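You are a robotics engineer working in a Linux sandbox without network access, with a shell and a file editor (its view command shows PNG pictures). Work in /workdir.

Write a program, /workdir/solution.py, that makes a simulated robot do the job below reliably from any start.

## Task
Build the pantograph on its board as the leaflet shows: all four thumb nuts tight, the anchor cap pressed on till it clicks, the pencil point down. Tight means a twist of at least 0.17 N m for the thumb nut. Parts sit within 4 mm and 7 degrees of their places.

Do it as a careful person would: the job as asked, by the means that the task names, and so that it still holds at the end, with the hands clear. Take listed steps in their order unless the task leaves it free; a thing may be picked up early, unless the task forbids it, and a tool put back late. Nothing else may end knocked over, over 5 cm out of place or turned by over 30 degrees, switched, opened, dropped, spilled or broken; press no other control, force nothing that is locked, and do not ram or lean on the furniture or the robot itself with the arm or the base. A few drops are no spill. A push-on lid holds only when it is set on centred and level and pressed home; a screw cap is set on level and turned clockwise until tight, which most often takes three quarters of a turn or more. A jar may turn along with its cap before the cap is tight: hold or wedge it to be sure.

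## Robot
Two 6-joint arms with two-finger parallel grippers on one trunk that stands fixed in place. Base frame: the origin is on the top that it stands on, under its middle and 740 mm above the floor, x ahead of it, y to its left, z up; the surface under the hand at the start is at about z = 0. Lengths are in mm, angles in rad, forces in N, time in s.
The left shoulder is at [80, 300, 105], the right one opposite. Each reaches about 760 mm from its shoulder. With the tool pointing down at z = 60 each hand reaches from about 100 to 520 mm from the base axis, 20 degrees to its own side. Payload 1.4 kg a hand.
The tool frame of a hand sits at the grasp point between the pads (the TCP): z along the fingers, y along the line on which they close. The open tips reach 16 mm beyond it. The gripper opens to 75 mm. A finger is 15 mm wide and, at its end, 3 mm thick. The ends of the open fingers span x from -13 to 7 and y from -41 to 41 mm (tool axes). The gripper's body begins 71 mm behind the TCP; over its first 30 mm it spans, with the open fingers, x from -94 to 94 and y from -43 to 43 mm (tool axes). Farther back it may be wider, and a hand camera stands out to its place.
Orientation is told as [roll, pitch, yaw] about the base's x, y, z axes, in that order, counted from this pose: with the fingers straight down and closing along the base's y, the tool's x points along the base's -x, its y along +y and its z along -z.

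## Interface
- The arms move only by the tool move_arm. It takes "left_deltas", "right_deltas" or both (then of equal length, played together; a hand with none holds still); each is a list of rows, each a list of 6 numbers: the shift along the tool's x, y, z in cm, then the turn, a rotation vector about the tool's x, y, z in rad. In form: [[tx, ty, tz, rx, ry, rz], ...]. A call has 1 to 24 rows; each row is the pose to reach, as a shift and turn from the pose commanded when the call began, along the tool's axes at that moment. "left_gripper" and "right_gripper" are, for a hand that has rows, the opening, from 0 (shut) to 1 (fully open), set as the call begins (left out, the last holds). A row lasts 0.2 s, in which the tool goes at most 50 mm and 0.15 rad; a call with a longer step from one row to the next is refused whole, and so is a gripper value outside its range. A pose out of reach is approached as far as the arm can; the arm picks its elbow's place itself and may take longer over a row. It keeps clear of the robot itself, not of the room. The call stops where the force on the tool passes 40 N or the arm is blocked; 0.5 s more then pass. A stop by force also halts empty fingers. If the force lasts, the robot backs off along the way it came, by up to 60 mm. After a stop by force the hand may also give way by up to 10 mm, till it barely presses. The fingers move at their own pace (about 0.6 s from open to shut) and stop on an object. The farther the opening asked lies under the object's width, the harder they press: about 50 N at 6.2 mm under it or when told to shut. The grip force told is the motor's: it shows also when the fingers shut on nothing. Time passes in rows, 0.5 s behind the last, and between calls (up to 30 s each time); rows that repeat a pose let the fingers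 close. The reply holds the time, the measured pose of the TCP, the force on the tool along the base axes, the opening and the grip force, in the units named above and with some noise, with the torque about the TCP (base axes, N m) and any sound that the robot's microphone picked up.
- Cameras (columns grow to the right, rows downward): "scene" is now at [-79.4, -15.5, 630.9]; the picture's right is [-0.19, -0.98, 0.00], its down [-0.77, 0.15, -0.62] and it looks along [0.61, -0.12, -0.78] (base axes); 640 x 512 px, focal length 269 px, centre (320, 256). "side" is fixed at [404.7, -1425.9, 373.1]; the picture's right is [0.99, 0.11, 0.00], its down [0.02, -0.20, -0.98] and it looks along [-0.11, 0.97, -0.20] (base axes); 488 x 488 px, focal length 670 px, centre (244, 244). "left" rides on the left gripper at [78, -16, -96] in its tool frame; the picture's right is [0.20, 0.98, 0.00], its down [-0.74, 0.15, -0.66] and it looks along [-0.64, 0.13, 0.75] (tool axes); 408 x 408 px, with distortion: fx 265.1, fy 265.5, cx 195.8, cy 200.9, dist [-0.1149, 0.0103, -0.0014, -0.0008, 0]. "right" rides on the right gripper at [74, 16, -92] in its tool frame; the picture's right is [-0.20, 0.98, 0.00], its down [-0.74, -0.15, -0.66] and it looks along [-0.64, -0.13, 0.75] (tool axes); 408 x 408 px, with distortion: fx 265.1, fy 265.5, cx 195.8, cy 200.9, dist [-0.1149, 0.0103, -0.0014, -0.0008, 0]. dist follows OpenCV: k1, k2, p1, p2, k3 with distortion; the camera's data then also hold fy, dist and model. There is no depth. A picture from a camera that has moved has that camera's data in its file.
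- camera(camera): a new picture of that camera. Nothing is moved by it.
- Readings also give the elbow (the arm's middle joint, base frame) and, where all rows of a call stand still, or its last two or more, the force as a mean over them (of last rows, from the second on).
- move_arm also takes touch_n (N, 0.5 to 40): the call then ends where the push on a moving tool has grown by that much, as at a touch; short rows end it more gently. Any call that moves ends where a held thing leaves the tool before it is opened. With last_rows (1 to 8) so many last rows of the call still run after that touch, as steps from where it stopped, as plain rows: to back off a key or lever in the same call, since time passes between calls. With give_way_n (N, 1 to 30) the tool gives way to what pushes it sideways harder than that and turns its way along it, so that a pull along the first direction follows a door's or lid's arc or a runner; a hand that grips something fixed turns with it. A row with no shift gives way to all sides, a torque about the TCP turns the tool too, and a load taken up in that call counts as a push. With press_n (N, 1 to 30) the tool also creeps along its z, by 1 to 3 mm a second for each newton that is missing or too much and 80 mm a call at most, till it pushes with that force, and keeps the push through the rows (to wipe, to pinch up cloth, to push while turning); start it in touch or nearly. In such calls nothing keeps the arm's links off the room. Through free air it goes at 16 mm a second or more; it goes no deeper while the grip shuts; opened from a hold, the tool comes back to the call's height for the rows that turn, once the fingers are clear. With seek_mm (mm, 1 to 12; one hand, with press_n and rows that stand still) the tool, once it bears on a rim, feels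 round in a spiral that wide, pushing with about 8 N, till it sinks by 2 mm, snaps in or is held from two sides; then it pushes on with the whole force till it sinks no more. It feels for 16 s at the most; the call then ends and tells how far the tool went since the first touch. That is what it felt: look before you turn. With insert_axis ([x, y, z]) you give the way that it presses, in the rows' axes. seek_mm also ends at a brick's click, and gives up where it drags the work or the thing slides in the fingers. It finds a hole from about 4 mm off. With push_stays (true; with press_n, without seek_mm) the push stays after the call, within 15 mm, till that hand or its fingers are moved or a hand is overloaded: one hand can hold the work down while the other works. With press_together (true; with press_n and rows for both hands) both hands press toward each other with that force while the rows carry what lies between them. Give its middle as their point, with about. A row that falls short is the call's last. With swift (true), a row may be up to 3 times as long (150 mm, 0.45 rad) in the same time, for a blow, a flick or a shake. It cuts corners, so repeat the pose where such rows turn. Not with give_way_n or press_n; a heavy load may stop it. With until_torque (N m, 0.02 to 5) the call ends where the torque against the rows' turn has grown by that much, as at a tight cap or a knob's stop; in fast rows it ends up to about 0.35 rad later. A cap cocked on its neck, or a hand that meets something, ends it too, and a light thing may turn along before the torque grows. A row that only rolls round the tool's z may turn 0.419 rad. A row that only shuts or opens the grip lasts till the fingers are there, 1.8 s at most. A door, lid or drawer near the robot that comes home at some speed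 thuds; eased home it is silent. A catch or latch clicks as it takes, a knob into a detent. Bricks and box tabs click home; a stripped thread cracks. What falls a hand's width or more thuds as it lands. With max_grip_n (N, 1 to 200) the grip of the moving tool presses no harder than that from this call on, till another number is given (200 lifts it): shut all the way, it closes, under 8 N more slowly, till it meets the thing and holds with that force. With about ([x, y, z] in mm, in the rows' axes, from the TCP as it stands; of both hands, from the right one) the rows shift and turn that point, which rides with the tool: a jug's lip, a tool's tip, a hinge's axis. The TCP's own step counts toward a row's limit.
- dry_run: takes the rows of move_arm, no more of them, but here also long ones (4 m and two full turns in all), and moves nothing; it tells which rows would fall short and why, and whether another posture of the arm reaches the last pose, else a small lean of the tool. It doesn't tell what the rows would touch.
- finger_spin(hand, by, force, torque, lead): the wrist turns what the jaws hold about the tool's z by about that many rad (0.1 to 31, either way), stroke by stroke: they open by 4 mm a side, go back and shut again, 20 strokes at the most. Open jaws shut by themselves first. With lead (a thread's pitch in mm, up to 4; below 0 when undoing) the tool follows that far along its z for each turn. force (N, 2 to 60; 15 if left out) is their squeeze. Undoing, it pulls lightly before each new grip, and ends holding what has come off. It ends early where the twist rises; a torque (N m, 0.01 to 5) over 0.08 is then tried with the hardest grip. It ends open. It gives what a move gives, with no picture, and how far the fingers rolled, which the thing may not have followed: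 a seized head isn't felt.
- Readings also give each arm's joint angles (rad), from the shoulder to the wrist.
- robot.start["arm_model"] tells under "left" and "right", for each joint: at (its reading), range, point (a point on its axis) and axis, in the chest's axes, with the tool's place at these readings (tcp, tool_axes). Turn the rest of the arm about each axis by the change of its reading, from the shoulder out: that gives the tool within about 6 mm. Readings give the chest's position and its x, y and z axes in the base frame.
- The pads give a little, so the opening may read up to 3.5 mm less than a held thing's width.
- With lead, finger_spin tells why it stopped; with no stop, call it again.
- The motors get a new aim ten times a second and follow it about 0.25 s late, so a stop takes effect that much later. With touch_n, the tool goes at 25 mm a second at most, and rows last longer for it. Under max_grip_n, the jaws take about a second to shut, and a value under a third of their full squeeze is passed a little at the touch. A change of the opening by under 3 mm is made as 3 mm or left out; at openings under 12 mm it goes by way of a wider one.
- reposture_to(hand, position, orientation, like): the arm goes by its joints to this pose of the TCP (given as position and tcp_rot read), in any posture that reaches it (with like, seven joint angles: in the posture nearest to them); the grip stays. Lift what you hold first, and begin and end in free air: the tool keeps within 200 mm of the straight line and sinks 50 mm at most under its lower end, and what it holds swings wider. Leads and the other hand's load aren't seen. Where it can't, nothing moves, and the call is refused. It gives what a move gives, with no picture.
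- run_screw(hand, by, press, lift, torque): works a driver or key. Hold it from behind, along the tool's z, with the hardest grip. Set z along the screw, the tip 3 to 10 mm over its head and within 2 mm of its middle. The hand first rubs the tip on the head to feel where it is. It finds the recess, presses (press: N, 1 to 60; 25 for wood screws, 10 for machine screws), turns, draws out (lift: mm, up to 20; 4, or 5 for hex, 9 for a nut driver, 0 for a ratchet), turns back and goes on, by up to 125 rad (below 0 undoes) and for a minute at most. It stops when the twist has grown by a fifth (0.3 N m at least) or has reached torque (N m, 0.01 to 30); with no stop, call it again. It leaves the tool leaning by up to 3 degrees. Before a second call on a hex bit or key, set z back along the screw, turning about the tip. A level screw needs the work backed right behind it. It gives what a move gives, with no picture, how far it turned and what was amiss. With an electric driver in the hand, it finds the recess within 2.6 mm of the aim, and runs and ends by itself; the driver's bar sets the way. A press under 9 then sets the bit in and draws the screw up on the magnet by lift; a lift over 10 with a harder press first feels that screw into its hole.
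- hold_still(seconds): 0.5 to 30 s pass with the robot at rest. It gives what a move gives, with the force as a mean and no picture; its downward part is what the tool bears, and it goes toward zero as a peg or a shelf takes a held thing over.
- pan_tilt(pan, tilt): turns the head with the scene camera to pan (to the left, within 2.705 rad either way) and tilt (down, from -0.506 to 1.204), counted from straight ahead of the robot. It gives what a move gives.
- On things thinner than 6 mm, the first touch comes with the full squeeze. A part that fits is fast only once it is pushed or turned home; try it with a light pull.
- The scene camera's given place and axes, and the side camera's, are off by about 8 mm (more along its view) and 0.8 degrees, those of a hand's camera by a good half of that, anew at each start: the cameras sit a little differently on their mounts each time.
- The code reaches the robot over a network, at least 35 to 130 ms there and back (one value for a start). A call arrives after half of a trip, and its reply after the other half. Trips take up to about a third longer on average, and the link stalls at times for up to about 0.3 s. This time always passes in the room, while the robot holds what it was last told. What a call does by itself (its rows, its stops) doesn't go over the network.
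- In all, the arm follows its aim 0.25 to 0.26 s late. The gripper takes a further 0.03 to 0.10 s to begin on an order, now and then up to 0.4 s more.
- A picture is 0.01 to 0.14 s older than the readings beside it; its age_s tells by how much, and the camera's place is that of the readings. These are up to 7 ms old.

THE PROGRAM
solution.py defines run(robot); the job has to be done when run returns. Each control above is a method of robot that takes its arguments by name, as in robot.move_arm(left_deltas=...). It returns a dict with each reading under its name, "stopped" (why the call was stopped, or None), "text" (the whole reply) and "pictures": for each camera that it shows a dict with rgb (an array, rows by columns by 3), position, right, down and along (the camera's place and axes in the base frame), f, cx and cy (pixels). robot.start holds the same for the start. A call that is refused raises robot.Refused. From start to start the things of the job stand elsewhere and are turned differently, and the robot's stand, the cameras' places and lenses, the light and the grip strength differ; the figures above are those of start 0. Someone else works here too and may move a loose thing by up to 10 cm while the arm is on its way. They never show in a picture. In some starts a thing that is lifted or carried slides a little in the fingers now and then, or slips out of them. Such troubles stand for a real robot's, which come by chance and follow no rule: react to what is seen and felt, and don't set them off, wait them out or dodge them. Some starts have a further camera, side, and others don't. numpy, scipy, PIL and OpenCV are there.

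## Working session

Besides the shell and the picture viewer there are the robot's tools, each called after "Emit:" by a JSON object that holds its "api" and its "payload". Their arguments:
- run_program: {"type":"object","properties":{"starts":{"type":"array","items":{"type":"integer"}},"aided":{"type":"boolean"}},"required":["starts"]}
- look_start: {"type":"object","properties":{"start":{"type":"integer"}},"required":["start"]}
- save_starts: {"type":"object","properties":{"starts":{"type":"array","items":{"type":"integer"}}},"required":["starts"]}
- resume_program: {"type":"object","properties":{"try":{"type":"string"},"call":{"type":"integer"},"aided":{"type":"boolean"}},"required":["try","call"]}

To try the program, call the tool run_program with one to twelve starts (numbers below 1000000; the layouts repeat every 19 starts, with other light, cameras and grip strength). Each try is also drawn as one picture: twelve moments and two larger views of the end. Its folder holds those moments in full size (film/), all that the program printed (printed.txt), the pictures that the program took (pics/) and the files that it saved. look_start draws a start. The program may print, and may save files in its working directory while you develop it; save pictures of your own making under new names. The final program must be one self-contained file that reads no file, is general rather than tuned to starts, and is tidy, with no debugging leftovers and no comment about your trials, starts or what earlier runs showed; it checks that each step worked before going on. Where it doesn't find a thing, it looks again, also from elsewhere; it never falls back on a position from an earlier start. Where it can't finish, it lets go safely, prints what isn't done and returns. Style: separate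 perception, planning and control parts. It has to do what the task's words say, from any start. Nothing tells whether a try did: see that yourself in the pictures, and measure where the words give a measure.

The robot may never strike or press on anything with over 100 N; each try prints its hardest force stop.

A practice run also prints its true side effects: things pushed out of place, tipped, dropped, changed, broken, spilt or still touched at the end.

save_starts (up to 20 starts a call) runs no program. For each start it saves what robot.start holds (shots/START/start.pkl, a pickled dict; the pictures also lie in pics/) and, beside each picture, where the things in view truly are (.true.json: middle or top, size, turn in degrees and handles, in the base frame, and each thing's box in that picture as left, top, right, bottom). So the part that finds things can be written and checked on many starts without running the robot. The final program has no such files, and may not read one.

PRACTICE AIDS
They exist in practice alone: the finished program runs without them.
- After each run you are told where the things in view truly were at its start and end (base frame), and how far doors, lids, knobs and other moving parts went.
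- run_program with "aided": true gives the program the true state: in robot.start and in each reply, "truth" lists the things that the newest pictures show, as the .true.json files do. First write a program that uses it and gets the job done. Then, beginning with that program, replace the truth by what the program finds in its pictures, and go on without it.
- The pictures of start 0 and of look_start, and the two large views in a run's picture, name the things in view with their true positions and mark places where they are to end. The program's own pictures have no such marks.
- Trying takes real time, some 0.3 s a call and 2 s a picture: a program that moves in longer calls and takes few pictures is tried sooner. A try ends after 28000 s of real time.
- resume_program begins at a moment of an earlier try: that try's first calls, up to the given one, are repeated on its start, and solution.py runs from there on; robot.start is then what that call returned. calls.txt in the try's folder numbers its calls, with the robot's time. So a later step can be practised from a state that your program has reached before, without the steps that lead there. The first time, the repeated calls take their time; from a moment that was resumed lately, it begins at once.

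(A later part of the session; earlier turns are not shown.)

Emit:
{"api": "run_program", "payload": {"starts": [79,88,90,58,78,85,61,65,70,72,73,75], "aided": true}}

```text
start 79: the program ran to its end; ended at 245 s after 104 calls; force stops 0; side effects: none; picture: runs/046_start79/film.png
truly, at the start (base frame, mm): pantograph board middle [280.0, 183.0, 23.0], turned -87.0 degrees; pivot middle [304.0, -69.0, 34.0], turned -96.0 degrees; pivot middle [409.0, -215.0, 21.0], turned 145.0 degrees; pivot middle [293.0, -180.0, 34.0], turned -96.0 degrees; tracer pivot middle [287.0, -236.0, 34.0], turned -96.0 degrees; plain long bar middle [369.0, 540.0, 30.0], turned -87.0 degrees; socket bar middle [313.0, 537.0, 37.0], turned -87.0 degrees; short bar middle [257.0, 533.0, 30.0], turned -87.0 degrees; short bar middle [202.0, 530.0, 30.0], turned -87.0 degrees; thick pencil middle [363.0, -188.0, 44.0], turned -96.0 degrees; thumb nut middle [238.0, -41.0, 25.0], turned 129.0 degrees; thumb nut middle [253.0, -167.0, 25.0], turned -90.0 degrees; thumb nut middle [349.0, -274.0, 25.0], turned -152.0 degrees; thumb nut middle [202.0, -273.0, 11.0], turned 179.0 degrees; anchor cap middle [250.0, -281.0, 9.0], turned 56.0 degrees; leaflet middle [546.0, 186.0, 133.0], turned -86.0 degrees
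truly, at the end (base frame, mm): pantograph board middle [280.0, 183.0, 23.0], turned -87.0 degrees; pivot middle [305.0, -69.0, 34.0], turned -96.0 degrees; pivot middle [409.0, -215.0, 21.0], turned 145.0 degrees; pivot middle [293.0, -180.0, 34.0], turned -96.0 degrees; tracer pivot middle [287.0, -236.0, 34.0], turned -96.0 degrees; plain long bar middle [369.0, 540.0, 30.0], turned -87.0 degrees; socket bar middle [313.0, 537.0, 37.0], turned -87.0 degrees; short bar middle [257.0, 533.0, 30.0], turned -87.0 degrees; short bar middle [202.0, 530.0, 30.0], turned -87.0 degrees; thick pencil middle [363.0, -188.0, 44.0], turned -96.0 degrees; thumb nut middle [238.0, -41.0, 25.0], turned 129.0 degrees; thumb nut middle [253.0, -167.0, 25.0], turned -90.0 degrees; thumb nut middle [139.0, -96.0, 7.0], turned -61.0 degrees; thumb nut middle [143.0, 18.0, 7.0], turned 12.0 degrees; anchor cap middle [142.0, -34.0, 9.0], turned -153.0 degrees; bar board middle [285.0, 535.0, 13.0], turned -87.0 degrees
52 odd 3
62 0 thumb nut [ 358. -267.   27.] true-est [-0.7 -0.2] low 18.0/18.0 tilt 0/0 takeable True
62    pinch skew 0 to [145. -90.  10.]
102 1 thumb nut [144. -93.   9.] true-est [-0.1  0.3] low 0.0/-0.0 tilt 0/0 takeable True
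120 0 thumb nut [ 209. -271.   12.] true-est [-0.2  2.5] low -6.0/-0.3 tilt 52/51 takeable True
120    pinch skew 7 to [145.  30.  12.]
162 1 thumb nut [147.  22.  10.] true-est [0.3 0.6] low 0.0/-0.0 tilt 0/0 takeable True
182 0 anchor cap [ 257. -277.    9.] true-est [0.2 0.5] low 0.0/-0.0 tilt 0/0 takeable True
182    pinch skew 0 to [145. -30.   9.]
225 1 anchor cap [146. -31.   9.] true-est [0.4 0.6] low 0.0/-0.0 tilt 0/0 takeable True

start 88: the program ran to its end; ended at 513 s after 230 calls; force stops 0; side effects: none; picture: runs/046_start88/film.png
truly, at the start (base frame, mm): pantograph board middle [346.0, -67.0, 23.0], turned -90.0 degrees; pivot middle [356.0, -306.0, 34.0], turned -94.0 degrees; pivot middle [280.0, -520.0, 21.0], turned -69.0 degrees; pivot middle [348.0, -418.0, 34.0], turned -94.0 degrees; tracer pivot middle [345.0, -474.0, 34.0], turned -94.0 degrees; plain long bar middle [427.0, 270.0, 30.0], turned -80.0 degrees; socket bar middle [372.0, 261.0, 37.0], turned -80.0 degrees; short bar middle [317.0, 251.0, 30.0], turned -80.0 degrees; short bar middle [262.0, 242.0, 30.0], turned -80.0 degrees; thick pencil middle [419.0, -423.0, 44.0], turned -94.0 degrees; thumb nut middle [233.0, -303.0, 12.0], turned -92.0 degrees; thumb nut middle [457.0, -513.0, 11.0], turned -68.0 degrees; thumb nut middle [250.0, -414.0, 25.0], turned 46.0 degrees; thumb nut middle [296.0, -475.0, 25.0], turned -70.0 degrees; anchor cap middle [394.0, -347.0, 27.0], turned 99.0 degrees; bar board middle [344.0, 256.0, 13.0], turned -80.0 degrees
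truly, at the end (base frame, mm): pantograph board middle [348.0, -67.0, 23.0], turned -89.0 degrees; pivot middle [356.0, -306.0, 34.0], turned -94.0 degrees; pivot middle [280.0, -520.0, 21.0], turned -69.0 degrees; pivot middle [348.0, -418.0, 34.0], turned -94.0 degrees; tracer pivot middle [345.0, -474.0, 34.0], turned -94.0 degrees; plain long bar middle [427.0, 270.0, 30.0], turned -80.0 degrees; socket bar middle [372.0, 261.0, 37.0], turned -80.0 degrees; short bar middle [317.0, 251.0, 30.0], turned -80.0 degrees; short bar middle [262.0, 242.0, 30.0], turned -80.0 degrees; thick pencil middle [419.0, -424.0, 44.0], turned -94.0 degrees; thumb nut middle [121.0, -32.0, 12.0], turned 91.0 degrees; thumb nut middle [122.0, -108.0, 7.0], turned 31.0 degrees; thumb nut middle [148.0, 25.0, 7.0], turned 105.0 degrees; thumb nut middle [296.0, -475.0, 25.0], turned -70.0 degrees; anchor cap middle [394.0, -347.0, 27.0], turned 99.0 degrees; blue drape middle [365.0, 513.0, 18.0], its own corners [[331.0, 526.0, 1.0], [266.0, 453.0, 19.0], [424.0, 501.0, 1.0], [385.0, 597.0, 1.0]], 28% lying open
52 odd 3
63 0 thumb nut [ 248. -411.   27.] true-est [-0.1 -0.1] low 18.0/18.0 tilt 0/0 takeable True
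63    pinch skew 0 to [145.  30.  10.]
100 1 thumb nut [142.  32.  10.] true-est [ 0.5 -0.8] low 0.0/0.0 tilt 0/0 takeable True
118 0 thumb nut [ 228. -297.   12.] true-est [-0.5 -1.1] low -5.0/-0.0 tilt 90/90 takeable False
118    push
154 1 thumb nut [ 228. -289.   12.] true-est [ 1.1 -0.2] low -5.0/-0.0 tilt 90/90 takeable False
154    push
202 2 thumb nut [ 225. -327.   12.] true-est [ 1.4 -0.4] low -5.0/-0.0 tilt 90/90 takeable False
202    push
241 3 thumb nut [ 222. -349.   12.] true-est [ 0.8 -0.9] low -5.0/-0.0 tilt 90/90 takeable False
241    push
271 4 thumb nut [ 217. -311.   12.] true-est [1.9 1.7] low -5.0/-0.0 tilt 90/90 takeable False
271    push
336 5 thumb nut [ 225. -203.   12.] true-est [-0.9  1. ] low -5.0/-0.0 tilt 90/90 takeable False
336    push
377 6 thumb nut [ 227. -159.   12.] true-est [ 1.8 -0.6] low -5.0/0.0 tilt 90/90 takeable False
377    pinch skew 37 to [115. -30.  12.]
458 0 thumb nut [ 460. -506.   13.] true-est [-1.8  0.4] low -6.0/0.6 tilt 53/52 takeable True
458    pinch skew 23 to [115. -90.  12.]
503 1 thumb nut [ 115. -103.    9.] true-est [0.6 1.6] low 0.0/-0.0 tilt 0/0 takeable True

start 90: the program ran to its end; ended at 422 s after 173 calls; force stops 0; side effects: none; picture: runs/046_start90/film.png
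truly, at the start (base frame, mm): pantograph board middle [301.0, 25.0, 23.0], turned -93.0 degrees; pivot middle [316.0, -200.0, 34.0], turned -87.0 degrees; pivot middle [450.0, -350.0, 21.0], turned -38.0 degrees; pivot middle [267.0, -420.0, 21.0], turned -161.0 degrees; tracer pivot middle [387.0, -414.0, 21.0], turned 17.0 degrees; plain long bar middle [378.0, 371.0, 30.0], turned -87.0 degrees; socket bar middle [322.0, 369.0, 37.0], turned -87.0 degrees; short bar middle [266.0, 366.0, 30.0], turned -87.0 degrees; short bar middle [210.0, 364.0, 30.0], turned -87.0 degrees; thick pencil middle [391.0, -309.0, 44.0], turned -87.0 degrees; thumb nut middle [194.0, -201.0, 12.0], turned -87.0 degrees; thumb nut middle [201.0, -397.0, 11.0], turned -45.0 degrees; thumb nut middle [256.0, -277.0, 25.0], turned 25.0 degrees; thumb nut middle [382.0, -266.0, 25.0], turned -88.0 degrees; anchor cap middle [345.0, -365.0, 27.0], turned 112.0 degrees; pivot board middle [315.0, -284.0, 20.0], turned -87.0 degrees
truly, at the end (base frame, mm): pantograph board middle [301.0, 25.0, 23.0], turned -93.0 degrees; pivot middle [316.0, -200.0, 34.0], turned -88.0 degrees; pivot middle [450.0, -350.0, 21.0], turned -38.0 degrees; pivot middle [267.0, -420.0, 21.0], turned -161.0 degrees; tracer pivot middle [387.0, -414.0, 21.0], turned 17.0 degrees; plain long bar middle [378.0, 371.0, 30.0], turned -87.0 degrees; socket bar middle [322.0, 369.0, 37.0], turned -87.0 degrees; short bar middle [266.0, 366.0, 30.0], turned -87.0 degrees; short bar middle [210.0, 364.0, 30.0], turned -87.0 degrees; thick pencil middle [392.0, -308.0, 44.0], turned -88.0 degrees; thumb nut middle [146.0, 95.0, 12.0], turned -3.0 degrees; thumb nut middle [122.0, 36.0, 7.0], turned 22.0 degrees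; thumb nut middle [256.0, -276.0, 25.0], turned 25.0 degrees; thumb nut middle [382.0, -265.0, 25.0], turned -88.0 degrees; anchor cap middle [345.0, -365.0, 27.0], turned 111.0 degrees; blue drape middle [315.0, 613.0, 18.0], its own corners [[281.0, 626.0, 1.0], [216.0, 553.0, 19.0], [374.0, 601.0, 1.0], [335.0, 697.0, 1.0]], 28% lying open
53 odd 2
66 0 thumb nut [ 197. -403.   12.] true-est [2.2 1.1] low -6.0/-0.8 tilt 53/52 takeable False
66    pinch skew 25 to [115.  30.  12.]
109 1 thumb nut [121.  34.  10.] true-est [ 0.2 -1.3] low 0.0/-0.0 tilt 0/0 takeable True
128 0 thumb nut [ 188. -204.   12.] true-est [ 1.1 -3.2] low -5.0/-0.0 tilt 90/90 takeable False
128    pinch skew 13 to [145.  90.  12.]
223 1 thumb nut [ 190. -210.   12.] true-est [ 0.8 -1.9] low -5.0/-0.0 tilt 90/90 takeable False
223    push
261 2 thumb nut [ 187. -205.   12.] true-est [ 0.6 -0.5] low -5.0/-0.0 tilt 90/90 takeable False
261    push
346 3 thumb nut [ 174. -127.   12.] true-est [2.5 0.1] low -5.0/-0.0 tilt 90/90 takeable False
346    pinch skew 21 to [145.  90.  12.]
398 4 thumb nut [142.  92.  12.] true-est [ 0.1 -0.9] low -5.0/-0.0 tilt 90/90 takeable True

start 58: the program ran to its end; ended at 221 s after 96 calls; force stops 0; side effects: none; picture: runs/046_start58/film.png
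truly, at the start (base frame, mm): pantograph board middle [308.0, 78.0, 23.0], turned -85.0 degrees; pivot middle [205.0, -164.0, 21.0], turned 120.0 degrees; pivot middle [330.0, -207.0, 34.0], turned -90.0 degrees; pivot middle [449.0, -206.0, 21.0], turned 113.0 degrees; tracer pivot middle [360.0, -371.0, 21.0], turned -146.0 degrees; plain long bar middle [358.0, 426.0, 30.0], turned -81.0 degrees; socket bar middle [303.0, 418.0, 37.0], turned -81.0 degrees; short bar middle [247.0, 409.0, 30.0], turned -81.0 degrees; short bar middle [192.0, 401.0, 30.0], turned -81.0 degrees; thick pencil middle [401.0, -264.0, 44.0], turned -90.0 degrees; thumb nut middle [363.0, -169.0, 25.0], turned -20.0 degrees; thumb nut middle [255.0, -207.0, 25.0], turned -90.0 degrees; thumb nut middle [294.0, -297.0, 25.0], turned 95.0 degrees; thumb nut middle [414.0, -362.0, 12.0], turned -179.0 degrees; anchor cap middle [208.0, -361.0, 9.0], turned -47.0 degrees; bar board middle [275.0, 413.0, 13.0], turned -81.0 degrees
truly, at the end (base frame, mm): pantograph board middle [308.0, 78.0, 23.0], turned -85.0 degrees; pivot middle [205.0, -164.0, 21.0], turned 120.0 degrees; pivot middle [330.0, -207.0, 34.0], turned -90.0 degrees; pivot middle [449.0, -206.0, 21.0], turned 113.0 degrees; tracer pivot middle [360.0, -371.0, 21.0], turned -146.0 degrees; plain long bar middle [358.0, 426.0, 30.0], turned -81.0 degrees; socket bar middle [303.0, 418.0, 37.0], turned -81.0 degrees; short bar middle [247.0, 409.0, 30.0], turned -81.0 degrees; short bar middle [192.0, 401.0, 30.0], turned -81.0 degrees; thick pencil middle [401.0, -264.0, 44.0], turned -90.0 degrees; thumb nut middle [363.0, -169.0, 25.0], turned -20.0 degrees; thumb nut middle [255.0, -207.0, 25.0], turned -90.0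 degrees; thumb nut middle [294.0, -297.0, 25.0], turned 95.0 degrees; thumb nut middle [145.0, -97.0, 12.0], turned -30.0 degrees; anchor cap middle [150.0, -35.0, 9.0], turned -20.0 degrees; blue drape middle [315.0, 663.0, 18.0], its own corners [[281.0, 676.0, 1.0], [216.0, 603.0, 19.0], [374.0, 651.0, 1.0], [335.0, 747.0, 1.0]], 28% lying open
47 odd 2
60 0 thumb nut [ 414. -360.   12.] true-est [0.2 0.4] low -5.0/-0.0 tilt 90/90 takeable True
60    pinch skew 1 to [145. -90.  12.]
79 SETBACK the right arm was stopped: stopped in row 6 (right hand): the held thing left the tool; the commanded pose is 
93 0 thumb nut [ 412. -360.   12.] true-est [-0.2  0.2] low -5.0/-0.0 tilt 90/90 takeable True
93    pinch skew 3 to [145. -90.  12.]
139 1 thumb nut [142. -93.  12.] true-est [-0.5 -1.3] low -5.0/-0.0 tilt 90/90 takeable True
157 0 anchor cap [ 209. -359.    9.] true-est [-1.5 -0.2] low -1.0/0.0 tilt 90/90 takeable True
157    pinch skew 3 to [145. -30.   9.]
199 1 anchor cap [145. -32.   9.] true-est [ 0.5 -1.4] low -1.0/-0.0 tilt 90/90 takeable True

start 78: the program ran to its end; ended at 238 s after 99 calls; force stops 0; side effects: none; picture: runs/046_start78/film.png
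truly, at the start (base frame, mm): pantograph board middle [326.0, 139.0, 23.0], turned -90.0 degrees; pivot middle [307.0, -121.0, 34.0], turned -100.0 degrees; pivot middle [297.0, -177.0, 34.0], turned -100.0 degrees; pivot middle [448.0, -208.0, 21.0], turned 86.0 degrees; tracer pivot middle [450.0, -255.0, 21.0], turned 115.0 degrees; plain long bar middle [408.0, 462.0, 30.0], turned -95.0 degrees; socket bar middle [353.0, 467.0, 37.0], turned -95.0 degrees; short bar middle [297.0, 472.0, 30.0], turned -95.0 degrees; short bar middle [241.0, 476.0, 30.0], turned -95.0 degrees; thick pencil middle [357.0, -245.0, 44.0], turned -100.0 degrees; thumb nut middle [197.0, -93.0, 25.0], turned 173.0 degrees; thumb nut middle [354.0, -142.0, 25.0], turned 137.0 degrees; thumb nut middle [343.0, -349.0, 12.0], turned -10.0 degrees; thumb nut middle [262.0, -283.0, 25.0], turned -56.0 degrees; anchor cap middle [467.0, -181.0, 9.0], turned 51.0 degrees; bar board middle [325.0, 469.0, 13.0], turned -95.0 degrees
truly, at the end (base frame, mm): pantograph board middle [274.0, 156.0, 23.0], turned -90.0 degrees; pivot middle [307.0, -121.0, 34.0], turned -100.0 degrees; pivot middle [297.0, -177.0, 34.0], turned -100.0 degrees; pivot middle [448.0, -208.0, 21.0], turned 86.0 degrees; tracer pivot middle [450.0, -255.0, 21.0], turned 115.0 degrees; plain long bar middle [408.0, 462.0, 30.0], turned -95.0 degrees; socket bar middle [353.0, 467.0, 37.0], turned -95.0 degrees; short bar middle [297.0, 472.0, 30.0], turned -95.0 degrees; short bar middle [241.0, 476.0, 30.0], turned -95.0 degrees; thick pencil middle [357.0, -245.0, 44.0], turned -100.0 degrees; thumb nut middle [145.0, 27.0, 7.0], turned -132.0 degrees; thumb nut middle [354.0, -142.0, 25.0], turned 137.0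 degrees; thumb nut middle [112.0, -36.0, 12.0], turned 170.0 degrees; thumb nut middle [262.0, -283.0, 25.0], turned -56.0 degrees; anchor cap middle [141.0, -94.0, 9.0], turned 148.0 degrees; blue drape middle [315.0, 713.0, 18.0], its own corners [[281.0, 726.0, 1.0], [216.0, 653.0, 19.0], [374.0, 701.0, 1.0], [335.0, 797.0, 1.0]], 28% lying open
51 odd 3
62 0 thumb nut [200. -90.  27.] true-est [ 0.7 -1.1] low 18.0/18.0 tilt 0/0 takeable True
62    pinch skew 0 to [145.  30.  10.]
97 1 thumb nut [148.  30.  10.] true-est [ 1.4 -0.7] low 0.0/-0.0 tilt 0/0 takeable True
112 0 thumb nut [ 345. -350.   12.] true-est [0.3 0.1] low -5.0/-0.0 tilt 90/90 takeable True
112    pinch skew 2 to [115. -30.  12.]
158 1 thumb nut [116. -30.  12.] true-est [ 0.5 -0.7] low -5.0/-0.0 tilt 90/90 takeable True
171 0 anchor cap [ 470. -180.    9.] true-est [-1.4  0.6] low -4.0/-0.0 tilt 88/90 takeable True
171    pinch skew 6 to [145. -90.   9.]
216 1 anchor cap [144. -90.   9.] true-est [-0.1 -1.8] low -4.0/-0.0 tilt 88/90 takeable True

start 85: the program ran to its end; ended at 235 s after 102 calls; force stops 0; side effects: none; picture: runs/046_start85/film.png
truly, at the start (base frame, mm): pantograph board middle [329.0, 131.0, 23.0], turned -89.0 degrees; pivot middle [385.0, -93.0, 34.0], turned -91.0 degrees; pivot middle [384.0, -149.0, 34.0], turned -91.0 degrees; pivot middle [435.0, -312.0, 21.0], turned -115.0 degrees; tracer pivot middle [480.0, -319.0, 21.0], turned 111.0 degrees; plain long bar middle [427.0, 490.0, 30.0], turned -81.0 degrees; socket bar middle [372.0, 481.0, 37.0], turned -81.0 degrees; short bar middle [317.0, 472.0, 30.0], turned -81.0 degrees; short bar middle [262.0, 463.0, 30.0], turned -81.0 degrees; thick pencil middle [453.0,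 -207.0, 44.0], turned -91.0 degrees; thumb nut middle [426.0, -109.0, 25.0], turned 55.0 degrees; thumb nut middle [256.0, -287.0, 11.0], turned -119.0 degrees; thumb nut middle [377.0, -308.0, 11.0], turned 87.0 degrees; thumb nut middle [477.0, -269.0, 25.0], turned -110.0 degrees; anchor cap middle [302.0, -214.0, 27.0], turned -160.0 degrees; bar board middle [345.0, 476.0, 13.0], turned -81.0 degrees
truly, at the end (base frame, mm): pantograph board middle [329.0, 131.0, 23.0], turned -89.0 degrees; pivot middle [385.0, -93.0, 34.0], turned -91.0 degrees; pivot middle [384.0, -149.0, 34.0], turned -91.0 degrees; pivot middle [435.0, -312.0, 21.0], turned -115.0 degrees; tracer pivot middle [480.0, -319.0, 21.0], turned 111.0 degrees; plain long bar middle [427.0, 490.0, 30.0], turned -81.0 degrees; socket bar middle [372.0, 481.0, 37.0], turned -81.0 degrees; short bar middle [317.0, 472.0, 30.0], turned -81.0 degrees; short bar middle [262.0, 463.0, 30.0], turned -81.0 degrees; thick pencil middle [453.0, -207.0, 44.0], turned -91.0 degrees; thumb nut middle [426.0, -109.0, 25.0], turned 55.0 degrees; thumb nut middle [164.0, -84.0, 7.0], turned -68.0 degrees; thumb nut middle [129.0, 19.0, 7.0], turned -84.0 degrees; thumb nut middle [154.0, -34.0, 7.0], turned -42.0 degrees; anchor cap middle [302.0, -214.0, 27.0], turned -160.0 degrees; bar board middle [345.0, 476.0, 13.0], turned -81.0 degrees
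53 odd 3
67 0 thumb nut [ 466. -273.   27.] true-est [-0.5  0.5] low 18.0/18.0 tilt 0/0 takeable True
67    pinch skew 0 to [145. -30.  10.]
108 1 thumb nut [143. -32.  10.] true-est [0.8 0.7] low 0.0/0.0 tilt 0/0 takeable True
122 0 thumb nut [ 241. -287.   12.] true-est [2.4 0.3] low -6.0/0.1 tilt 53/53 takeable False
122    pinch skew 21 to [145. -90.  12.]
161 1 thumb nut [152. -84.   9.] true-est [2.2 1.2] low 0.0/-0.0 tilt 0/0 takeable True
174 0 thumb nut [ 365. -312.   12.] true-est [-1.2  1.4] low -6.0/-0.2 tilt 52/51 takeable False
174    pinch skew 18 to [115.  30.  12.]
225 1 thumb nut [118.  21.  10.] true-est [1.1 1. ] low 0.0/-0.0 tilt 0/0 takeable True

start 61: the program ran to its end; ended at 254 s after 109 calls; force stops 0; side effects: none; picture: runs/046_start61/film.png
truly, at the start (base frame, mm): pantograph board middle [362.0, 131.0, 23.0], turned -92.0 degrees; pivot middle [380.0, -101.0, 34.0], turned -90.0 degrees; pivot middle [495.0, -199.0, 21.0], turned 45.0 degrees; pivot middle [315.0, -315.0, 21.0], turned 69.0 degrees; tracer pivot middle [267.0, -315.0, 21.0], turned 19.0 degrees; plain long bar middle [407.0, 470.0, 30.0], turned -83.0 degrees; socket bar middle [352.0, 463.0, 37.0], turned -83.0 degrees; short bar middle [296.0, 456.0, 30.0], turned -83.0 degrees; short bar middle [241.0, 450.0, 30.0], turned -83.0 degrees; thick pencil middle [451.0, -214.0, 44.0], turned -90.0 degrees; thumb nut middle [234.0, -99.0, 7.0], turned 142.0 degrees; thumb nut middle [411.0, -317.0, 9.0], turned 160.0 degrees; thumb nut middle [343.0, -190.0, 25.0], turned -70.0 degrees; thumb nut middle [483.0, -149.0, 25.0], turned 76.0 degrees; anchor cap middle [419.0, -248.0, 27.0], turned 1.0 degrees; bar board middle [324.0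, 460.0, 13.0], turned -83.0 degrees
truly, at the end (base frame, mm): pantograph board middle [362.0, 131.0, 23.0], turned -92.0 degrees; pivot middle [380.0, -101.0, 34.0], turned -90.0 degrees; pivot middle [495.0, -199.0, 21.0], turned 45.0 degrees; pivot middle [315.0, -315.0, 21.0], turned 69.0 degrees; tracer pivot middle [267.0, -315.0, 21.0], turned 19.0 degrees; plain long bar middle [407.0, 470.0, 30.0], turned -83.0 degrees; socket bar middle [352.0, 463.0, 37.0], turned -83.0 degrees; short bar middle [296.0, 456.0, 30.0], turned -83.0 degrees; short bar middle [241.0, 450.0, 30.0], turned -83.0 degrees; thick pencil middle [451.0, -214.0, 44.0], turned -90.0 degrees; thumb nut middle [115.0, -31.0, 7.0], turned -158.0 degrees; thumb nut middle [115.0, 24.0, 7.0], turned -23.0 degrees; thumb nut middle [343.0, -190.0, 25.0], turned -70.0 degrees; thumb nut middle [144.0, -93.0, 7.0], turned 46.0 degrees; anchor cap middle [419.0, -248.0, 27.0], turned 1.0 degrees; bar board middle [324.0, 460.0, 13.0], turned -83.0 degrees
50 odd 3
60 0 thumb nut [235. -98.  10.] true-est [ 0.2 -0.1] low 0.0/-0.0 tilt 0/0 takeable True
60    pinch skew 0 to [115. -30.  10.]
97 1 thumb nut [114. -31.  10.] true-est [1.7 1.4] low 0.0/0.0 tilt 0/0 takeable True
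114 0 thumb nut [ 486. -143.   28.] true-est [ 0. -0.] low 18.0/18.0 tilt 0/0 takeable True
114    pinch skew 0 to [145. -90.  10.]
163 1 thumb nut [145. -92.  10.] true-est [0.8 0. ] low 0.0/-0.0 tilt 0/0 takeable True
174 0 thumb nut [ 416. -313.   12.] true-est [0.4 1. ] low -5.0/1.3 tilt 28/28 takeable True
174    pinch skew 0 to [115.  30.  11.]
233 1 thumb nut [104.  23.   9.] true-est [ 3. -1.] low 0.0/-0.0 tilt 0/0 takeable True

start 65: the program ran to its end; ended at 278 s after 129 calls; force stops 0; side effects: none; picture: runs/046_start65/film.png
truly, at the start (base frame, mm): pantograph board middle [356.0, 82.0, 23.0], turned -87.0 degrees; pivot middle [380.0, -151.0, 34.0], turned -90.0 degrees; pivot middle [380.0, -207.0, 34.0], turned -90.0 degrees; pivot middle [500.0, -271.0, 21.0], turned 109.0 degrees; tracer pivot middle [426.0, -366.0, 21.0], turned 155.0 degrees; plain long bar middle [448.0, 427.0, 30.0], turned -86.0 degrees; socket bar middle [392.0, 423.0, 37.0], turned -86.0 degrees; short bar middle [337.0, 419.0, 30.0], turned -86.0 degrees; short bar middle [281.0, 416.0, 30.0], turned -86.0 degrees; thick pencil middle [451.0, -264.0, 44.0], turned -90.0 degrees; thumb nut middle [228.0, -132.0, 7.0], turned 119.0 degrees; thumb nut middle [283.0, -344.0, 25.0], turned 172.0 degrees; thumb nut middle [304.0, -207.0, 25.0], turned -172.0 degrees; thumb nut middle [497.0, -350.0, 10.0], turned 171.0 degrees; anchor cap middle [478.0, -204.0, 27.0], turned -176.0 degrees; pivot board middle [375.0, -235.0, 20.0], turned -90.0 degrees
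truly, at the end (base frame, mm): pantograph board middle [356.0, 82.0, 23.0], turned -87.0 degrees; pivot middle [380.0, -151.0, 34.0], turned -90.0 degrees; pivot middle [380.0, -207.0, 34.0], turned -90.0 degrees; pivot middle [500.0, -271.0, 21.0], turned 109.0 degrees; tracer pivot middle [426.0, -366.0, 21.0], turned 155.0 degrees; plain long bar middle [448.0, 427.0, 30.0], turned -86.0 degrees; socket bar middle [392.0, 423.0, 37.0], turned -86.0 degrees; short bar middle [337.0, 419.0, 30.0], turned -86.0 degrees; short bar middle [281.0, 416.0, 30.0], turned -86.0 degrees; thick pencil middle [451.0, -264.0, 44.0], turned -90.0 degrees; thumb nut middle [118.0, 29.0, 7.0], turned 179.0 degrees; thumb nut middle [148.0, -89.0, 7.0], turned -97.0 degrees; thumb nut middle [304.0, -207.0, 25.0], turned -172.0 degrees; thumb nut middle [144.0, -34.0, 7.0], turned -91.0 degrees; anchor cap middle [114.0, 91.0, 9.0], turned -116.0 degrees; blue drape middle [365.0, 663.0, 18.0], its own corners [[331.0, 676.0, 1.0], [266.0, 603.0, 19.0], [424.0, 651.0, 1.0], [385.0, 747.0, 1.0]], 28% lying open
52 odd 4
62 0 thumb nut [ 225. -136.    4.] true-est [ 1.  -0.1] low 0.0/-0.0 tilt 180/180 takeable True
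62    pinch skew 0 to [115.  30.   4.]
99 1 thumb nut [116.  27.   5.] true-est [ 1.5 -1.1] low 0.0/-0.0 tilt 180/180 takeable True
116 0 thumb nut [ 278. -349.   27.] true-est [-0.1  0.3] low 18.0/18.0 tilt 0/0 takeable True
116    pinch skew 0 to [145. -90.  10.]
153 1 thumb nut [145. -92.  10.] true-est [ 2.4 -0.3] low 0.0/0.0 tilt 0/0 takeable True
168 0 thumb nut [ 493. -358.   11.] true-est [-1.   1.2] low -6.0/-0.2 tilt 38/38 takeable True
168    pinch skew 9 to [145. -30.  11.]
206 1 thumb nut [142. -37.  10.] true-est [ 1.8 -0.6] low 0.0/0.0 tilt 0/0 takeable True
224 0 anchor cap [ 475. -210.   27.] true-est [-0.1 -0.5] low 18.0/18.0 tilt 0/0 takeable True
224    pinch skew 0 to [115.  90.   9.]
267 1 anchor cap [112.  90.   9.] true-est [ 1.7 -2. ] low 0.0/-0.0 tilt 0/0 takeable True

start 70: the program ran to its end; ended at 208 s after 81 calls; force stops 0; side effects: none; picture: runs/046_start70/film.png
truly, at the start (base frame, mm): pantograph board middle [337.0, 83.0, 23.0], turned -92.0 degrees; pivot middle [380.0, -151.0, 34.0], turned -90.0 degrees; pivot middle [380.0, -207.0, 34.0], turned -90.0 degrees; pivot middle [380.0, -263.0, 34.0], turned -90.0 degrees; tracer pivot middle [323.0, -369.0, 21.0], turned 94.0 degrees; plain long bar middle [417.0, 436.0, 30.0], turned -86.0 degrees; socket bar middle [361.0, 432.0, 37.0], turned -86.0 degrees; short bar middle [305.0, 428.0, 30.0], turned -86.0 degrees; short bar middle [250.0, 423.0, 30.0], turned -86.0 degrees; thick pencil middle [451.0, -264.0, 44.0], turned -90.0 degrees; thumb nut middle [305.0, -151.0, 25.0], turned -90.0 degrees; thumb nut middle [421.0, -366.0, 9.0], turned -160.0 degrees; thumb nut middle [478.0, -343.0, 25.0], turned 122.0 degrees; thumb nut middle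 [473.0, -214.0, 25.0], turned 133.0 degrees; anchor cap middle [460.0, -134.0, 27.0], turned -48.0 degrees; pivot board middle [375.0, -235.0, 20.0], turned -90.0 degrees
truly, at the end (base frame, mm): pantograph board middle [337.0, 83.0, 23.0], turned -92.0 degrees; pivot middle [380.0, -151.0, 34.0], turned -90.0 degrees; pivot middle [380.0, -207.0, 34.0], turned -90.0 degrees; pivot middle [380.0, -263.0, 34.0], turned -90.0 degrees; tracer pivot middle [323.0, -369.0, 21.0], turned 94.0 degrees; plain long bar middle [417.0, 436.0, 30.0], turned -86.0 degrees; socket bar middle [361.0, 432.0, 37.0], turned -86.0 degrees; short bar middle [305.0, 428.0, 30.0], turned -86.0 degrees; short bar middle [250.0, 423.0, 30.0], turned -86.0 degrees; thick pencil middle [451.0, -264.0, 44.0], turned -90.0 degrees; thumb nut middle [305.0, -151.0, 25.0], turned -90.0 degrees; thumb nut middle [116.0, 21.0, 7.0], turned 22.0 degrees; thumb nut middle [139.0, -92.0, 7.0], turned 151.0 degrees; thumb nut middle [473.0, -214.0, 25.0], turned 133.0 degrees; anchor cap middle [460.0, -134.0, 27.0], turned -48.0 degrees; bar board middle [333.0, 430.0, 13.0], turned -86.0 degrees
52 odd 2
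66 0 thumb nut [ 482. -345.   28.] true-est [-0.2  0.2] low 18.0/18.0 tilt 0/0 takeable True
66    pinch skew 0 to [145. -90.  10.]
108 1 thumb nut [141. -90.  10.] true-est [0.2 1.1] low 0.0/-0.0 tilt 0/0 takeable True
121 0 thumb nut [ 430. -364.   12.] true-est [-1.1  1.7] low -5.0/0.5 tilt 34/33 takeable True
121    pinch skew 1 to [115.  30.  11.]
187 1 thumb nut [120.  21.  10.] true-est [2.6 1.4] low 0.0/0.0 tilt 0/0 takeable True

start 72: the program ran to its end; ended at 330 s after 140 calls; force stops 0; side effects: none; picture: runs/046_start72/film.png
truly, at the start (base frame, mm): pantograph board middle [349.0, 130.0, 23.0], turned -84.0 degrees; pivot middle [373.0, -116.0, 34.0], turned -95.0 degrees; pivot middle [480.0, -240.0, 21.0], turned -56.0 degrees; pivot middle [363.0, -227.0, 34.0], turned -95.0 degrees; tracer pivot middle [358.0, -283.0, 34.0], turned -95.0 degrees; plain long bar middle [437.0, 482.0, 30.0], turned -82.0 degrees; socket bar middle [382.0, 474.0, 37.0], turned -82.0 degrees; short bar middle [326.0, 466.0, 30.0], turned -82.0 degrees; short bar middle [271.0, 458.0, 30.0], turned -82.0 degrees; thick pencil middle [433.0, -234.0, 44.0], turned -95.0 degrees; thumb nut middle [316.0, -88.0, 25.0], turned -144.0 degrees; thumb nut middle [438.0, -147.0, 25.0], turned 53.0 degrees; thumb nut middle [263.0, -227.0, 25.0], turned 149.0 degrees; thumb nut middle [483.0, -195.0, 7.0], turned -114.0 degrees; anchor cap middle [239.0, -320.0, 9.0], turned 167.0 degrees; bar board middle [354.0, 470.0, 13.0], turned -82.0 degrees
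truly, at the end (base frame, mm): pantograph board middle [349.0, 130.0, 23.0], turned -84.0 degrees; pivot middle [373.0, -116.0, 34.0], turned -95.0 degrees; pivot middle [480.0, -240.0, 21.0], turned -56.0 degrees; pivot middle [363.0, -227.0, 34.0], turned -95.0 degrees; tracer pivot middle [358.0, -283.0, 34.0], turned -95.0 degrees; plain long bar middle [437.0, 482.0, 30.0], turned -82.0 degrees; socket bar middle [382.0, 474.0, 37.0], turned -82.0 degrees; short bar middle [326.0, 466.0, 30.0], turned -82.0 degrees; short bar middle [271.0, 458.0, 30.0], turned -82.0 degrees; thick pencil middle [433.0, -234.0, 44.0], turned -95.0 degrees; thumb nut middle [143.0, -89.0, 7.0], turned -144.0 degrees; thumb nut middle [438.0, -147.0, 25.0], turned 53.0 degrees; thumb nut middle [114.0, 30.0, 7.0], turned -151.0 degrees; thumb nut middle [143.0, -30.0, 7.0], turned -52.0 degrees; anchor cap middle [113.0, 88.0, 9.0], turned 2.0 degrees; bar board middle [354.0, 470.0, 13.0], turned -82.0 degrees
52 odd 4
61 0 thumb nut [318. -91.  27.] true-est [ 0.6 -0.2] low 18.0/18.0 tilt 0/0 takeable True
61    pinch skew 0 to [145. -90.  10.]
95 1 thumb nut [144. -91.  10.] true-est [1.  0.9] low 0.0/-0.0 tilt 0/0 takeable True
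109 0 thumb nut [ 264. -229.   28.] true-est [-0.1  0.4] low 18.0/18.0 tilt 0/0 takeable True
109    pinch skew 0 to [115.  30.  10.]
162 1 thumb nut [128.  32.   8.] true-est [0.7 2.4] low 0.0/-1.8 tilt 0/1 takeable True
203 0 thumb nut [ 484. -198.    9.] true-est [ 0.4 -0.7] low 0.0/-0.0 tilt 0/0 takeable True
203    pinch skew 1 to [145. -30.   9.]
246 1 thumb nut [145. -31.  10.] true-est [-0.8  1.8] low 0.0/-0.0 tilt 0/0 takeable True
266 0 anchor cap [ 240. -323.    9.] true-est [-0.6  0.3] low -4.0/-0.0 tilt 88/90 takeable True
266    pinch skew 16 to [115.  90.   9.]
318 1 anchor cap [116.  84.   9.] true-est [0.9 4.2] low -3.0/0.0 tilt 87/90 takeable True

start 73: the program ran to its end; ended at 327 s after 143 calls; force stops 0; side effects: none; picture: runs/046_start73/film.png
truly, at the start (base frame, mm): pantograph board middle [286.0, -16.0, 23.0], turned -88.0 degrees; pivot middle [259.0, -265.0, 34.0], turned -90.0 degrees; pivot middle [376.0, -320.0, 21.0], turned -43.0 degrees; pivot middle [259.0, -377.0, 34.0], turned -90.0 degrees; tracer pivot middle [260.0, -433.0, 34.0], turned -90.0 degrees; plain long bar middle [340.0, 298.0, 30.0], turned -94.0 degrees; socket bar middle [284.0, 302.0, 37.0], turned -94.0 degrees; short bar middle [228.0, 307.0, 30.0], turned -94.0 degrees; short bar middle [172.0, 311.0, 30.0], turned -94.0 degrees; thick pencil middle [330.0, -377.0, 44.0], turned -90.0 degrees; thumb nut middle [302.0, -238.0, 25.0], turned 140.0 degrees; thumb nut middle [223.0, -349.0, 25.0], turned 91.0 degrees; thumb nut middle [376.0, -365.0, 9.0], turned -82.0 degrees; thumb nut middle [222.0, -484.0, 7.0], turned -166.0 degrees; anchor cap middle [316.0, -538.0, 9.0], turned -119.0 degrees; bar board middle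 [256.0, 305.0, 13.0], turned -94.0 degrees
truly, at the end (base frame, mm): pantograph board middle [286.0, -16.0, 23.0], turned -88.0 degrees; pivot middle [253.0, -242.0, 34.0], turned -80.0 degrees; pivot middle [383.0, -319.0, 21.0], turned -50.0 degrees; pivot middle [273.0, -352.0, 34.0], turned -80.0 degrees; tracer pivot middle [283.0, -407.0, 34.0], turned -80.0 degrees; plain long bar middle [340.0, 298.0, 30.0], turned -94.0 degrees; socket bar middle [284.0, 302.0, 37.0], turned -94.0 degrees; short bar middle [228.0, 307.0, 30.0], turned -94.0 degrees; short bar middle [172.0, 311.0, 30.0], turned -94.0 degrees; thick pencil middle [344.0, -339.0, 44.0], turned -90.0 degrees; thumb nut middle [116.0, 22.0, 7.0], turned -167.0 degrees; thumb nut middle [232.0, -331.0, 25.0], turned 101.0 degrees; thumb nut middle [395.0, -353.0, 7.0], turned -56.0 degrees; thumb nut middle [116.0, -37.0, 7.0], turned -16.0 degrees; anchor cap middle [118.0, -97.0, 9.0], turned -59.0 degrees; blue drape middle [265.0, 563.0, 18.0], its own corners [[231.0, 576.0, 1.0], [166.0, 503.0, 19.0], [324.0, 551.0, 1.0], [285.0, 647.0, 1.0]], 28% lying open
57 odd 4
67 0 thumb nut [ 299. -238.   27.] true-est [-1.2 -0.1] low 18.0/18.0 tilt 0/0 takeable True
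67    pinch skew 0 to [115.  30.  10.]
108 1 thumb nut [113.  27.  10.] true-est [ 1.1 -0.3] low 0.0/-0.0 tilt 0/0 takeable True
128 0 thumb nut [ 214. -482.   10.] true-est [0.9 0.4] low 0.0/-0.0 tilt 0/0 takeable True
128    pinch skew 0 to [115. -30.  10.]
176 1 thumb nut [114. -33.  10.] true-est [0.3 0.3] low 0.0/-0.0 tilt 0/0 takeable True
210 0 thumb nut [ 378. -364.   12.] true-est [ -1.8 -39.8] low -6.0/0.5 tilt 38/37 takeable True
210    pinch skew 8 to [145. -90.  11.]
252 1 thumb nut [ 391. -352.    9.] true-est [-10.2 -49.1] low 0.0/-0.0 tilt 0/0 takeable True
263 0 anchor cap [ 308. -536.    9.] true-est [-40.8 -37.7] low 0.0/-0.0 tilt 0/0 takeable True
263    pinch skew 0 to [115. -90.   9.]
306 1 anchor cap [115. -92.   9.] true-est [ 1.  -0.3] low 0.0/-0.0 tilt 0/0 takeable True

start 75: the program ran to its end; ended at 166 s after 79 calls; force stops 0; side effects: none; picture: runs/046_start75/film.png
truly, at the start (base frame, mm): pantograph board middle [327.0, 18.0, 23.0], turned -90.0 degrees; pivot middle [380.0, -201.0, 34.0], turned -90.0 degrees; pivot middle [253.0, -396.0, 21.0], turned -158.0 degrees; pivot middle [499.0, -237.0, 21.0], turned 162.0 degrees; tracer pivot middle [380.0, -369.0, 34.0], turned -90.0 degrees; plain long bar middle [431.0, 362.0, 30.0], turned -78.0 degrees; socket bar middle [376.0, 350.0, 37.0], turned -78.0 degrees; short bar middle [321.0, 338.0, 30.0], turned -78.0 degrees; short bar middle [266.0, 326.0, 30.0], turned -78.0 degrees; thick pencil middle [451.0, -314.0, 44.0], turned -90.0 degrees; thumb nut middle [297.0, -226.0, 25.0], turned 15.0 degrees; thumb nut middle [425.0, -400.0, 25.0], turned 26.0 degrees; thumb nut middle [292.0, -312.0, 26.0], turned -172.0 degrees; thumb nut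 middle [483.0, -381.0, 25.0], turned -113.0 degrees; anchor cap middle [376.0, -323.0, 27.0], turned 141.0 degrees; pivot board middle [375.0, -285.0, 20.0], turned -90.0 degrees
truly, at the end (base frame, mm): pantograph board middle [327.0, 18.0, 23.0], turned -90.0 degrees; pivot middle [380.0, -201.0, 34.0], turned -90.0 degrees; pivot middle [253.0, -396.0, 21.0], turned -158.0 degrees; pivot middle [499.0, -237.0, 21.0], turned 162.0 degrees; tracer pivot middle [380.0, -369.0, 34.0], turned -90.0 degrees; plain long bar middle [431.0, 362.0, 30.0], turned -78.0 degrees; socket bar middle [376.0, 350.0, 37.0], turned -78.0 degrees; short bar middle [321.0, 338.0, 30.0], turned -78.0 degrees; short bar middle [266.0, 326.0, 30.0], turned -78.0 degrees; thick pencil middle [451.0, -314.0, 44.0], turned -90.0 degrees; thumb nut middle [297.0, -226.0, 25.0], turned 15.0 degrees; thumb nut middle [438.0, -344.0, 25.0], turned 16.0 degrees; thumb nut middle [292.0, -312.0, 26.0], turned -172.0 degrees; thumb nut middle [114.0, -94.0, 7.0], turned -78.0 degrees; anchor cap middle [376.0, -323.0, 27.0], turned 141.0 degrees; blue drape middle [365.0, 613.0, 18.0], its own corners [[331.0, 626.0, 1.0], [266.0, 553.0, 19.0], [424.0, 601.0, 1.0], [385.0, 697.0, 1.0]], 28% lying open
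51 odd 2
61 0 thumb nut [ 431. -398.   27.] true-est [0.2 0. ] low 18.0/18.0 tilt 0/0 takeable True
61    pinch skew 0 to [115. -90.  10.]
99 1 thumb nut [ 444. -341.   27.] true-est [-0.2 -0.4] low 18.0/18.0 tilt 0/0 takeable True
117 0 thumb nut [ 489. -378.   27.] true-est [-0.1  0.5] low 18.0/18.0 tilt 0/0 takeable True
117    pinch skew 0 to [115. -90.  10.]
156 1 thumb nut [113. -94.  10.] true-est [ 1.7 -0.8] low 0.0/0.0 tilt 0/0 takeable True
```

```bash
cd /workdir/dev; ./lg 046_73 170 310 'found|drift|gripped' 230 | head -90
```

```text
 175.9 c78 look 78 r: board 102 q0.97 d0.7/2
 175.9 c78 guesses 12 False 0.93 S0 z0 [((0.81), 0.92), ((0.85), 0.91)] | 0.89 u1 z0 [((0.85), 0.92), ((0.87), 0.91)] | 0.88 u1 z-0 [((0.83), 0.92), ((0.87), 0.91)] | 0.88 u1 z0 [((0.85), 0.92), ((0.85), 0.91)]
 175.9 c78 ADOPTED thumb nut true-est [0.3 0.3] low 0.0/-0.0 tilt 0/0
 175.9 c78 PLAN thumb nut cost 2.0 take 0.3 direct 2.0 left final grip [ 0. 0. 19.] lean -0 q [-1.44 0.48 0.07 -0.53 -0.01 -0.11] [-0.72 0.32 0.13 -0.42 -0.01 1.29]
 175.9 c78 1 thumb nut [114. -33. 10.] true-est [0.3 0.3] low 0.0/-0.0 tilt 0/0 takeable True
 175.9 c78 CHECKPOINT 78 cpu 33
 197.6 c85 look 85 s: thumb_nut 52 q0.87 d0.1/1; board 148 q0.91 d0.4/2; bar_board 67 q0.92 d1.4/2; pivot_board 85 q0.71 d0.5/1
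 203.5 c87 look 87 r: !pivot_board 44 q0.02 d0.9/3; !pivot_board 44 q0.02 d0.9/3; !pivot_board 45 q0.52 d1.7/132
 203.5 c87 guesses 12 False 0.81 u37 z-2 [((0.79), 0.84)] | 0.81 u37 z-2 [((0.78), 0.84)] | 0.80 u38 z-1 [((0.76), 0.83)] | 0.76 u119 z-3 [((0.7), 0.81)]
 210.2 c89 look 89 r: !pivot_board 29 q0.03 d0.2/1; !pivot_board 93 q0.01 d0.1/0; !pivot_board 78 q0.27 d20.7/76
 210.2 c89 guesses 12 False 0.80 u37 z0 [((0.78), 0.84), ((0.72), 0.87)] | 0.80 u38 z1 [((0.76), 0.83), ((0.72), 0.88)] | 0.80 u37 z1 [((0.79), 0.84), ((0.68), 0.88)] | 0.73 u35 z1 [((0.63), 0.73), ((0.68), 0.88)]
 210.2 c89 ADOPTED thumb nut true-est [ -1.8 -39.8] low -6.0/0.5 tilt 38/37
 210.2 c89 PLAN thumb nut cost 10.6 take 6.5 direct 10.6 right final grip [-1.23 0. 21.89] lean -24 q [-0.18 0.67 -0.17 -0.29 -0.05 0. ] [ 0.95 0.49 -0.17 -0.52 0.37 1.25]
 210.2 c89 0 thumb nut [ 378. -364. 12.] true-est [ -1.8 -39.8] low -6.0/0.5 tilt 38/37 takeable True
 210.2 c89 PINCH thumb nut cost 4.2 right width 36 from [ 378.12 -364.11 11.64] axis [ 0.58 -0.15 0.8 ] y [ 0.5 0.87 -0.03] z [-0.1 0.02 -0.99] to [145. -90. 11.13]
 210.2 c89 pinch skew 8 to [145. -90. 11.]
 220.9 c92 look 92 r: thumb_nut 52 q0.77 d3.6/44; !pivot_board 36 q0.00 d0.0/0; !pivot_board 36 q0.00 d0.0/0; !pivot_board 35 q0.32 d9.9/148
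 220.9 c92 MOVED thumb nut [ 8.36 -1.95 0.56 23. -16.96 0.03]
 223.2 c94 look 94 r: !thumb_nut 46 q0.17 d5.3/16; !thumb_nut 46 q0.17 d5.3/16; thumb_nut 49 q0.88 d7.4/13; thumb_nut 49 q0.88 d1.1/2; !pivot_board 31 q0.00 d0.0/0; !pivot_board 31 q0.00 d0.0/0; !pivot_board 26 q0.45 d9.5/152; thu
 225.6 c96 look 96 r: !pivot_board 30 q0.00 d0.0/0; !pivot_board 30 q0.00 d0.0/0; !pivot_board 18 q0.48 d10.4/153; thumb_nut 49 q0.88 d1.1/1
 234.0 c103 look 103 r: !pivot_board 30 q0.00 d0.0/0; !pivot_board 30 q0.00 d0.0/0; !pivot_board 18 q0.48 d10.3/152; thumb_nut 48 q0.85 d0.5/2
 234.0 c103 before grip true-est [ -9. -43.1] low -6.0/-0.4 tilt 38/37
 236.3 c105 pinched 0.0 43.7
 245.4 c110 look 110 r: !pivot_board 44 q0.04 d0.8/3; !pivot_board 44 q0.04 d0.8/3; !pivot_board 43 q0.50 d9.9/151
 245.4 c110 guesses 12 False 0.79 S0 z-0 [((0.81), 0.66)] | 0.77 S90 z-0 [((0.72), 0.7)] | 0.76 u3 z-1 [((0.86), 0.66)] | 0.75 u2 z1 [((0.83), 0.66)]
 252.2 c112 look 112 r: !pivot_board 29 q0.01 d0.1/0; !pivot_board 87 q0.23 d1.5/4; !pivot_board 91 q0.25 d2.4/67
 252.2 c112 guesses 12 False 0.83 S0 z-1 [((0.81), 0.66), ((0.73), 0.89)] | 0.78 u1 z-2 [((0.83), 0.66), ((0.75), 0.88)] | 0.78 u2 z-1 [((0.86), 0.66), ((0.71), 0.89)] | 0.78 u1 z-2 [((0.81), 0.66), ((0.75), 0.88)]
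 252.2 c112 ADOPTED thumb nut true-est [-10.2 -49.1] low 0.0/-0.0 tilt 0/0
 252.2 c112 PLAN thumb nut cost 4.0 take 2.1 direct 4.0 right final grip [ 0. 0. 19.] lean -0 q [-0.26 0.35 0.27 -0.63 -0.04 -1.19] [ 1.12 0.59 -0.3 -0.32 -0.02 1.64]
 252.2 c112 1 thumb nut [ 391. -352. 9.] true-est [-10.2 -49.1] low 0.0/-0.0 tilt 0/0 takeable True
 252.2 c112 CHECKPOINT 112 cpu 45
 256.4 c114 look 114 r: thumb_nut 48 q0.71 d0.6/0; !pivot_board 16 q0.00 d0.0/0; !pivot_board 48 q0.00 d0.0/0; !pivot_board 37 q0.02 d8.7/11
 256.4 c114 guesses 12 False 1.02 S0 z0 [((0.97), 0.96)] | 0.97 u1 z3 [((0.98), 0.97)] | 0.97 u1 z3 [((0.98), 0.97)] | 0.97 u3 z3 [((0.98), 0.97)]
 263.2 c116 look 116 r: !pivot_board 14 q0.00 d0.0/0; !pivot_board 14 q0.00 d0.0/0; !pivot_board 14 q0.00 d0.0/0
 263.2 c116 guesses 12 False 1.02 S0 z-0 [((0.97), 0.96), ((0.97), 0.92)] | 0.96 u1 z2 [((0.98), 0.96), ((0.97), 0.93)] | 0.96 u0 z0 [((0.98), 0.97), ((0.97), 0.93)] | 0.96 u0 z0 [((0.98), 0.97), ((0.97), 0.92)]
 263.2 c116 ADOPTED anchor cap true-est [-40.8 -37.7] low 0.0/-0.0 tilt 0/0
 263.2 c116 PLAN anchor cap cost 6.4 take 0.3 direct 11.1 right relay grip [ 0. 0. 19.5] lean -0 q [-0.74 0.49 0.05 -0.56 -0.05 0.08] [ 1.47 0.68 -0.29 -0.44 -0.02 0.23]
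 263.2 c116 0 anchor cap [ 308. -536. 9.] true-est [-40.8 -37.7] low 0.0/-0.0 tilt 0/0 takeable True
 263.2 c116 PINCH anchor cap cost 0.6 right width 28 from [ 308.05 -536. 9. ] axis [ 0. -0. 1.] y [-0.17 0.98 0. ] z [ 0. 0. -1.] to [115. -90. 9.]
 263.2 c116 pinch skew 0 to [115. -90. 9.]
 270.0 c118 look 118 r: anchor_cap 31 q0.97 d0.0/0; !pivot_board 14 q0.00 d0.0/0; !pivot_board 27 q0.00 d0.0/0; !pivot_board 27 q0.00 d0.0/0
 272.2 c120 look 120 r: anchor_cap 30 q0.96 d0.2/0; !pivot_board 17 q0.00 d0.0/0; !pivot_board 17 q0.00 d0.0/0; !pivot_board 26 q0.23 d15.4/143; anchor_cap 31 q0.87 d0.4/0
 274.5 c122 look 122 r: !pivot_board 15 q0.00 d0.0/0; !pivot_board 15 q0.00 d0.0/0; !pivot_board 15 q0.32 d16.5/125; anchor_cap 31 q0.84 d0.3/1
 275.9 c124 look 124 r: !pivot_board 16 q0.00 d0.0/0; !pivot_board 16 q0.00 d0.0/0; !pivot_board 14 q0.34 d17.2/126; anchor_cap 31 q0.81 d0.6/1
 275.9 c124 before grip true-est [-40.8 -37.6] low 0.0/-0.0 tilt 0/0
 278.6 c126 pinched 16.7 57.4
 299.8 c136 look 136 r: board 65 q0.88 d0.4/1; !pivot_board 12 q0.25 d0.2/1; !pivot_board 12 q0.25 d0.2/1; !pivot_board 11 q0.48 d15.0/76
 299.8 c136 guesses 12 False 0.99 S0 z0 [((0.97), 0.89)] | 0.97 u16 z1 [((0.98), 0.96)] | 0.96 u15 z1 [((0.98), 0.95)] | 0.95 u3 z2 [((0.98), 0.92)]
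 305.9 c138 look 138 r: board 83 q0.95 d0.3/1
 305.9 c138 guesses 12 False 1.00 S0 z-0 [((0.97), 0.89), ((0.96), 0.93)] | 0.96 u1 z1 [((0.98), 0.96), ((0.96), 0.94)] | 0.96 u1 z1 [((0.98), 0.95), ((0.96), 0.94)] | 0.95 u0 z0 [((0.98), 0.92), ((0.96), 0.93)]
 305.9 c138 ADOPTED anchor cap true-est [ 1. -0.3] low 0.0/-0.0 tilt 0/0
 305.9 c138 PLAN anchor cap cost 0.7 take 0.4 direct 0.7 left final grip [ 0. 0. 19.5] lean -0 q [-1.46 0.71 -0.3 -0.39 -0.01 -0.09] [-0.89 0.09 0.43 -0.5 -0.01 -0.11]
 305.9 c138 1 anchor cap [115. -92. 9.] true-est [ 1. -0.3] low 0.0/-0.0 tilt 0/0 takeable True
 305.9 c138 CHECKPOINT 138 cpu 54
```

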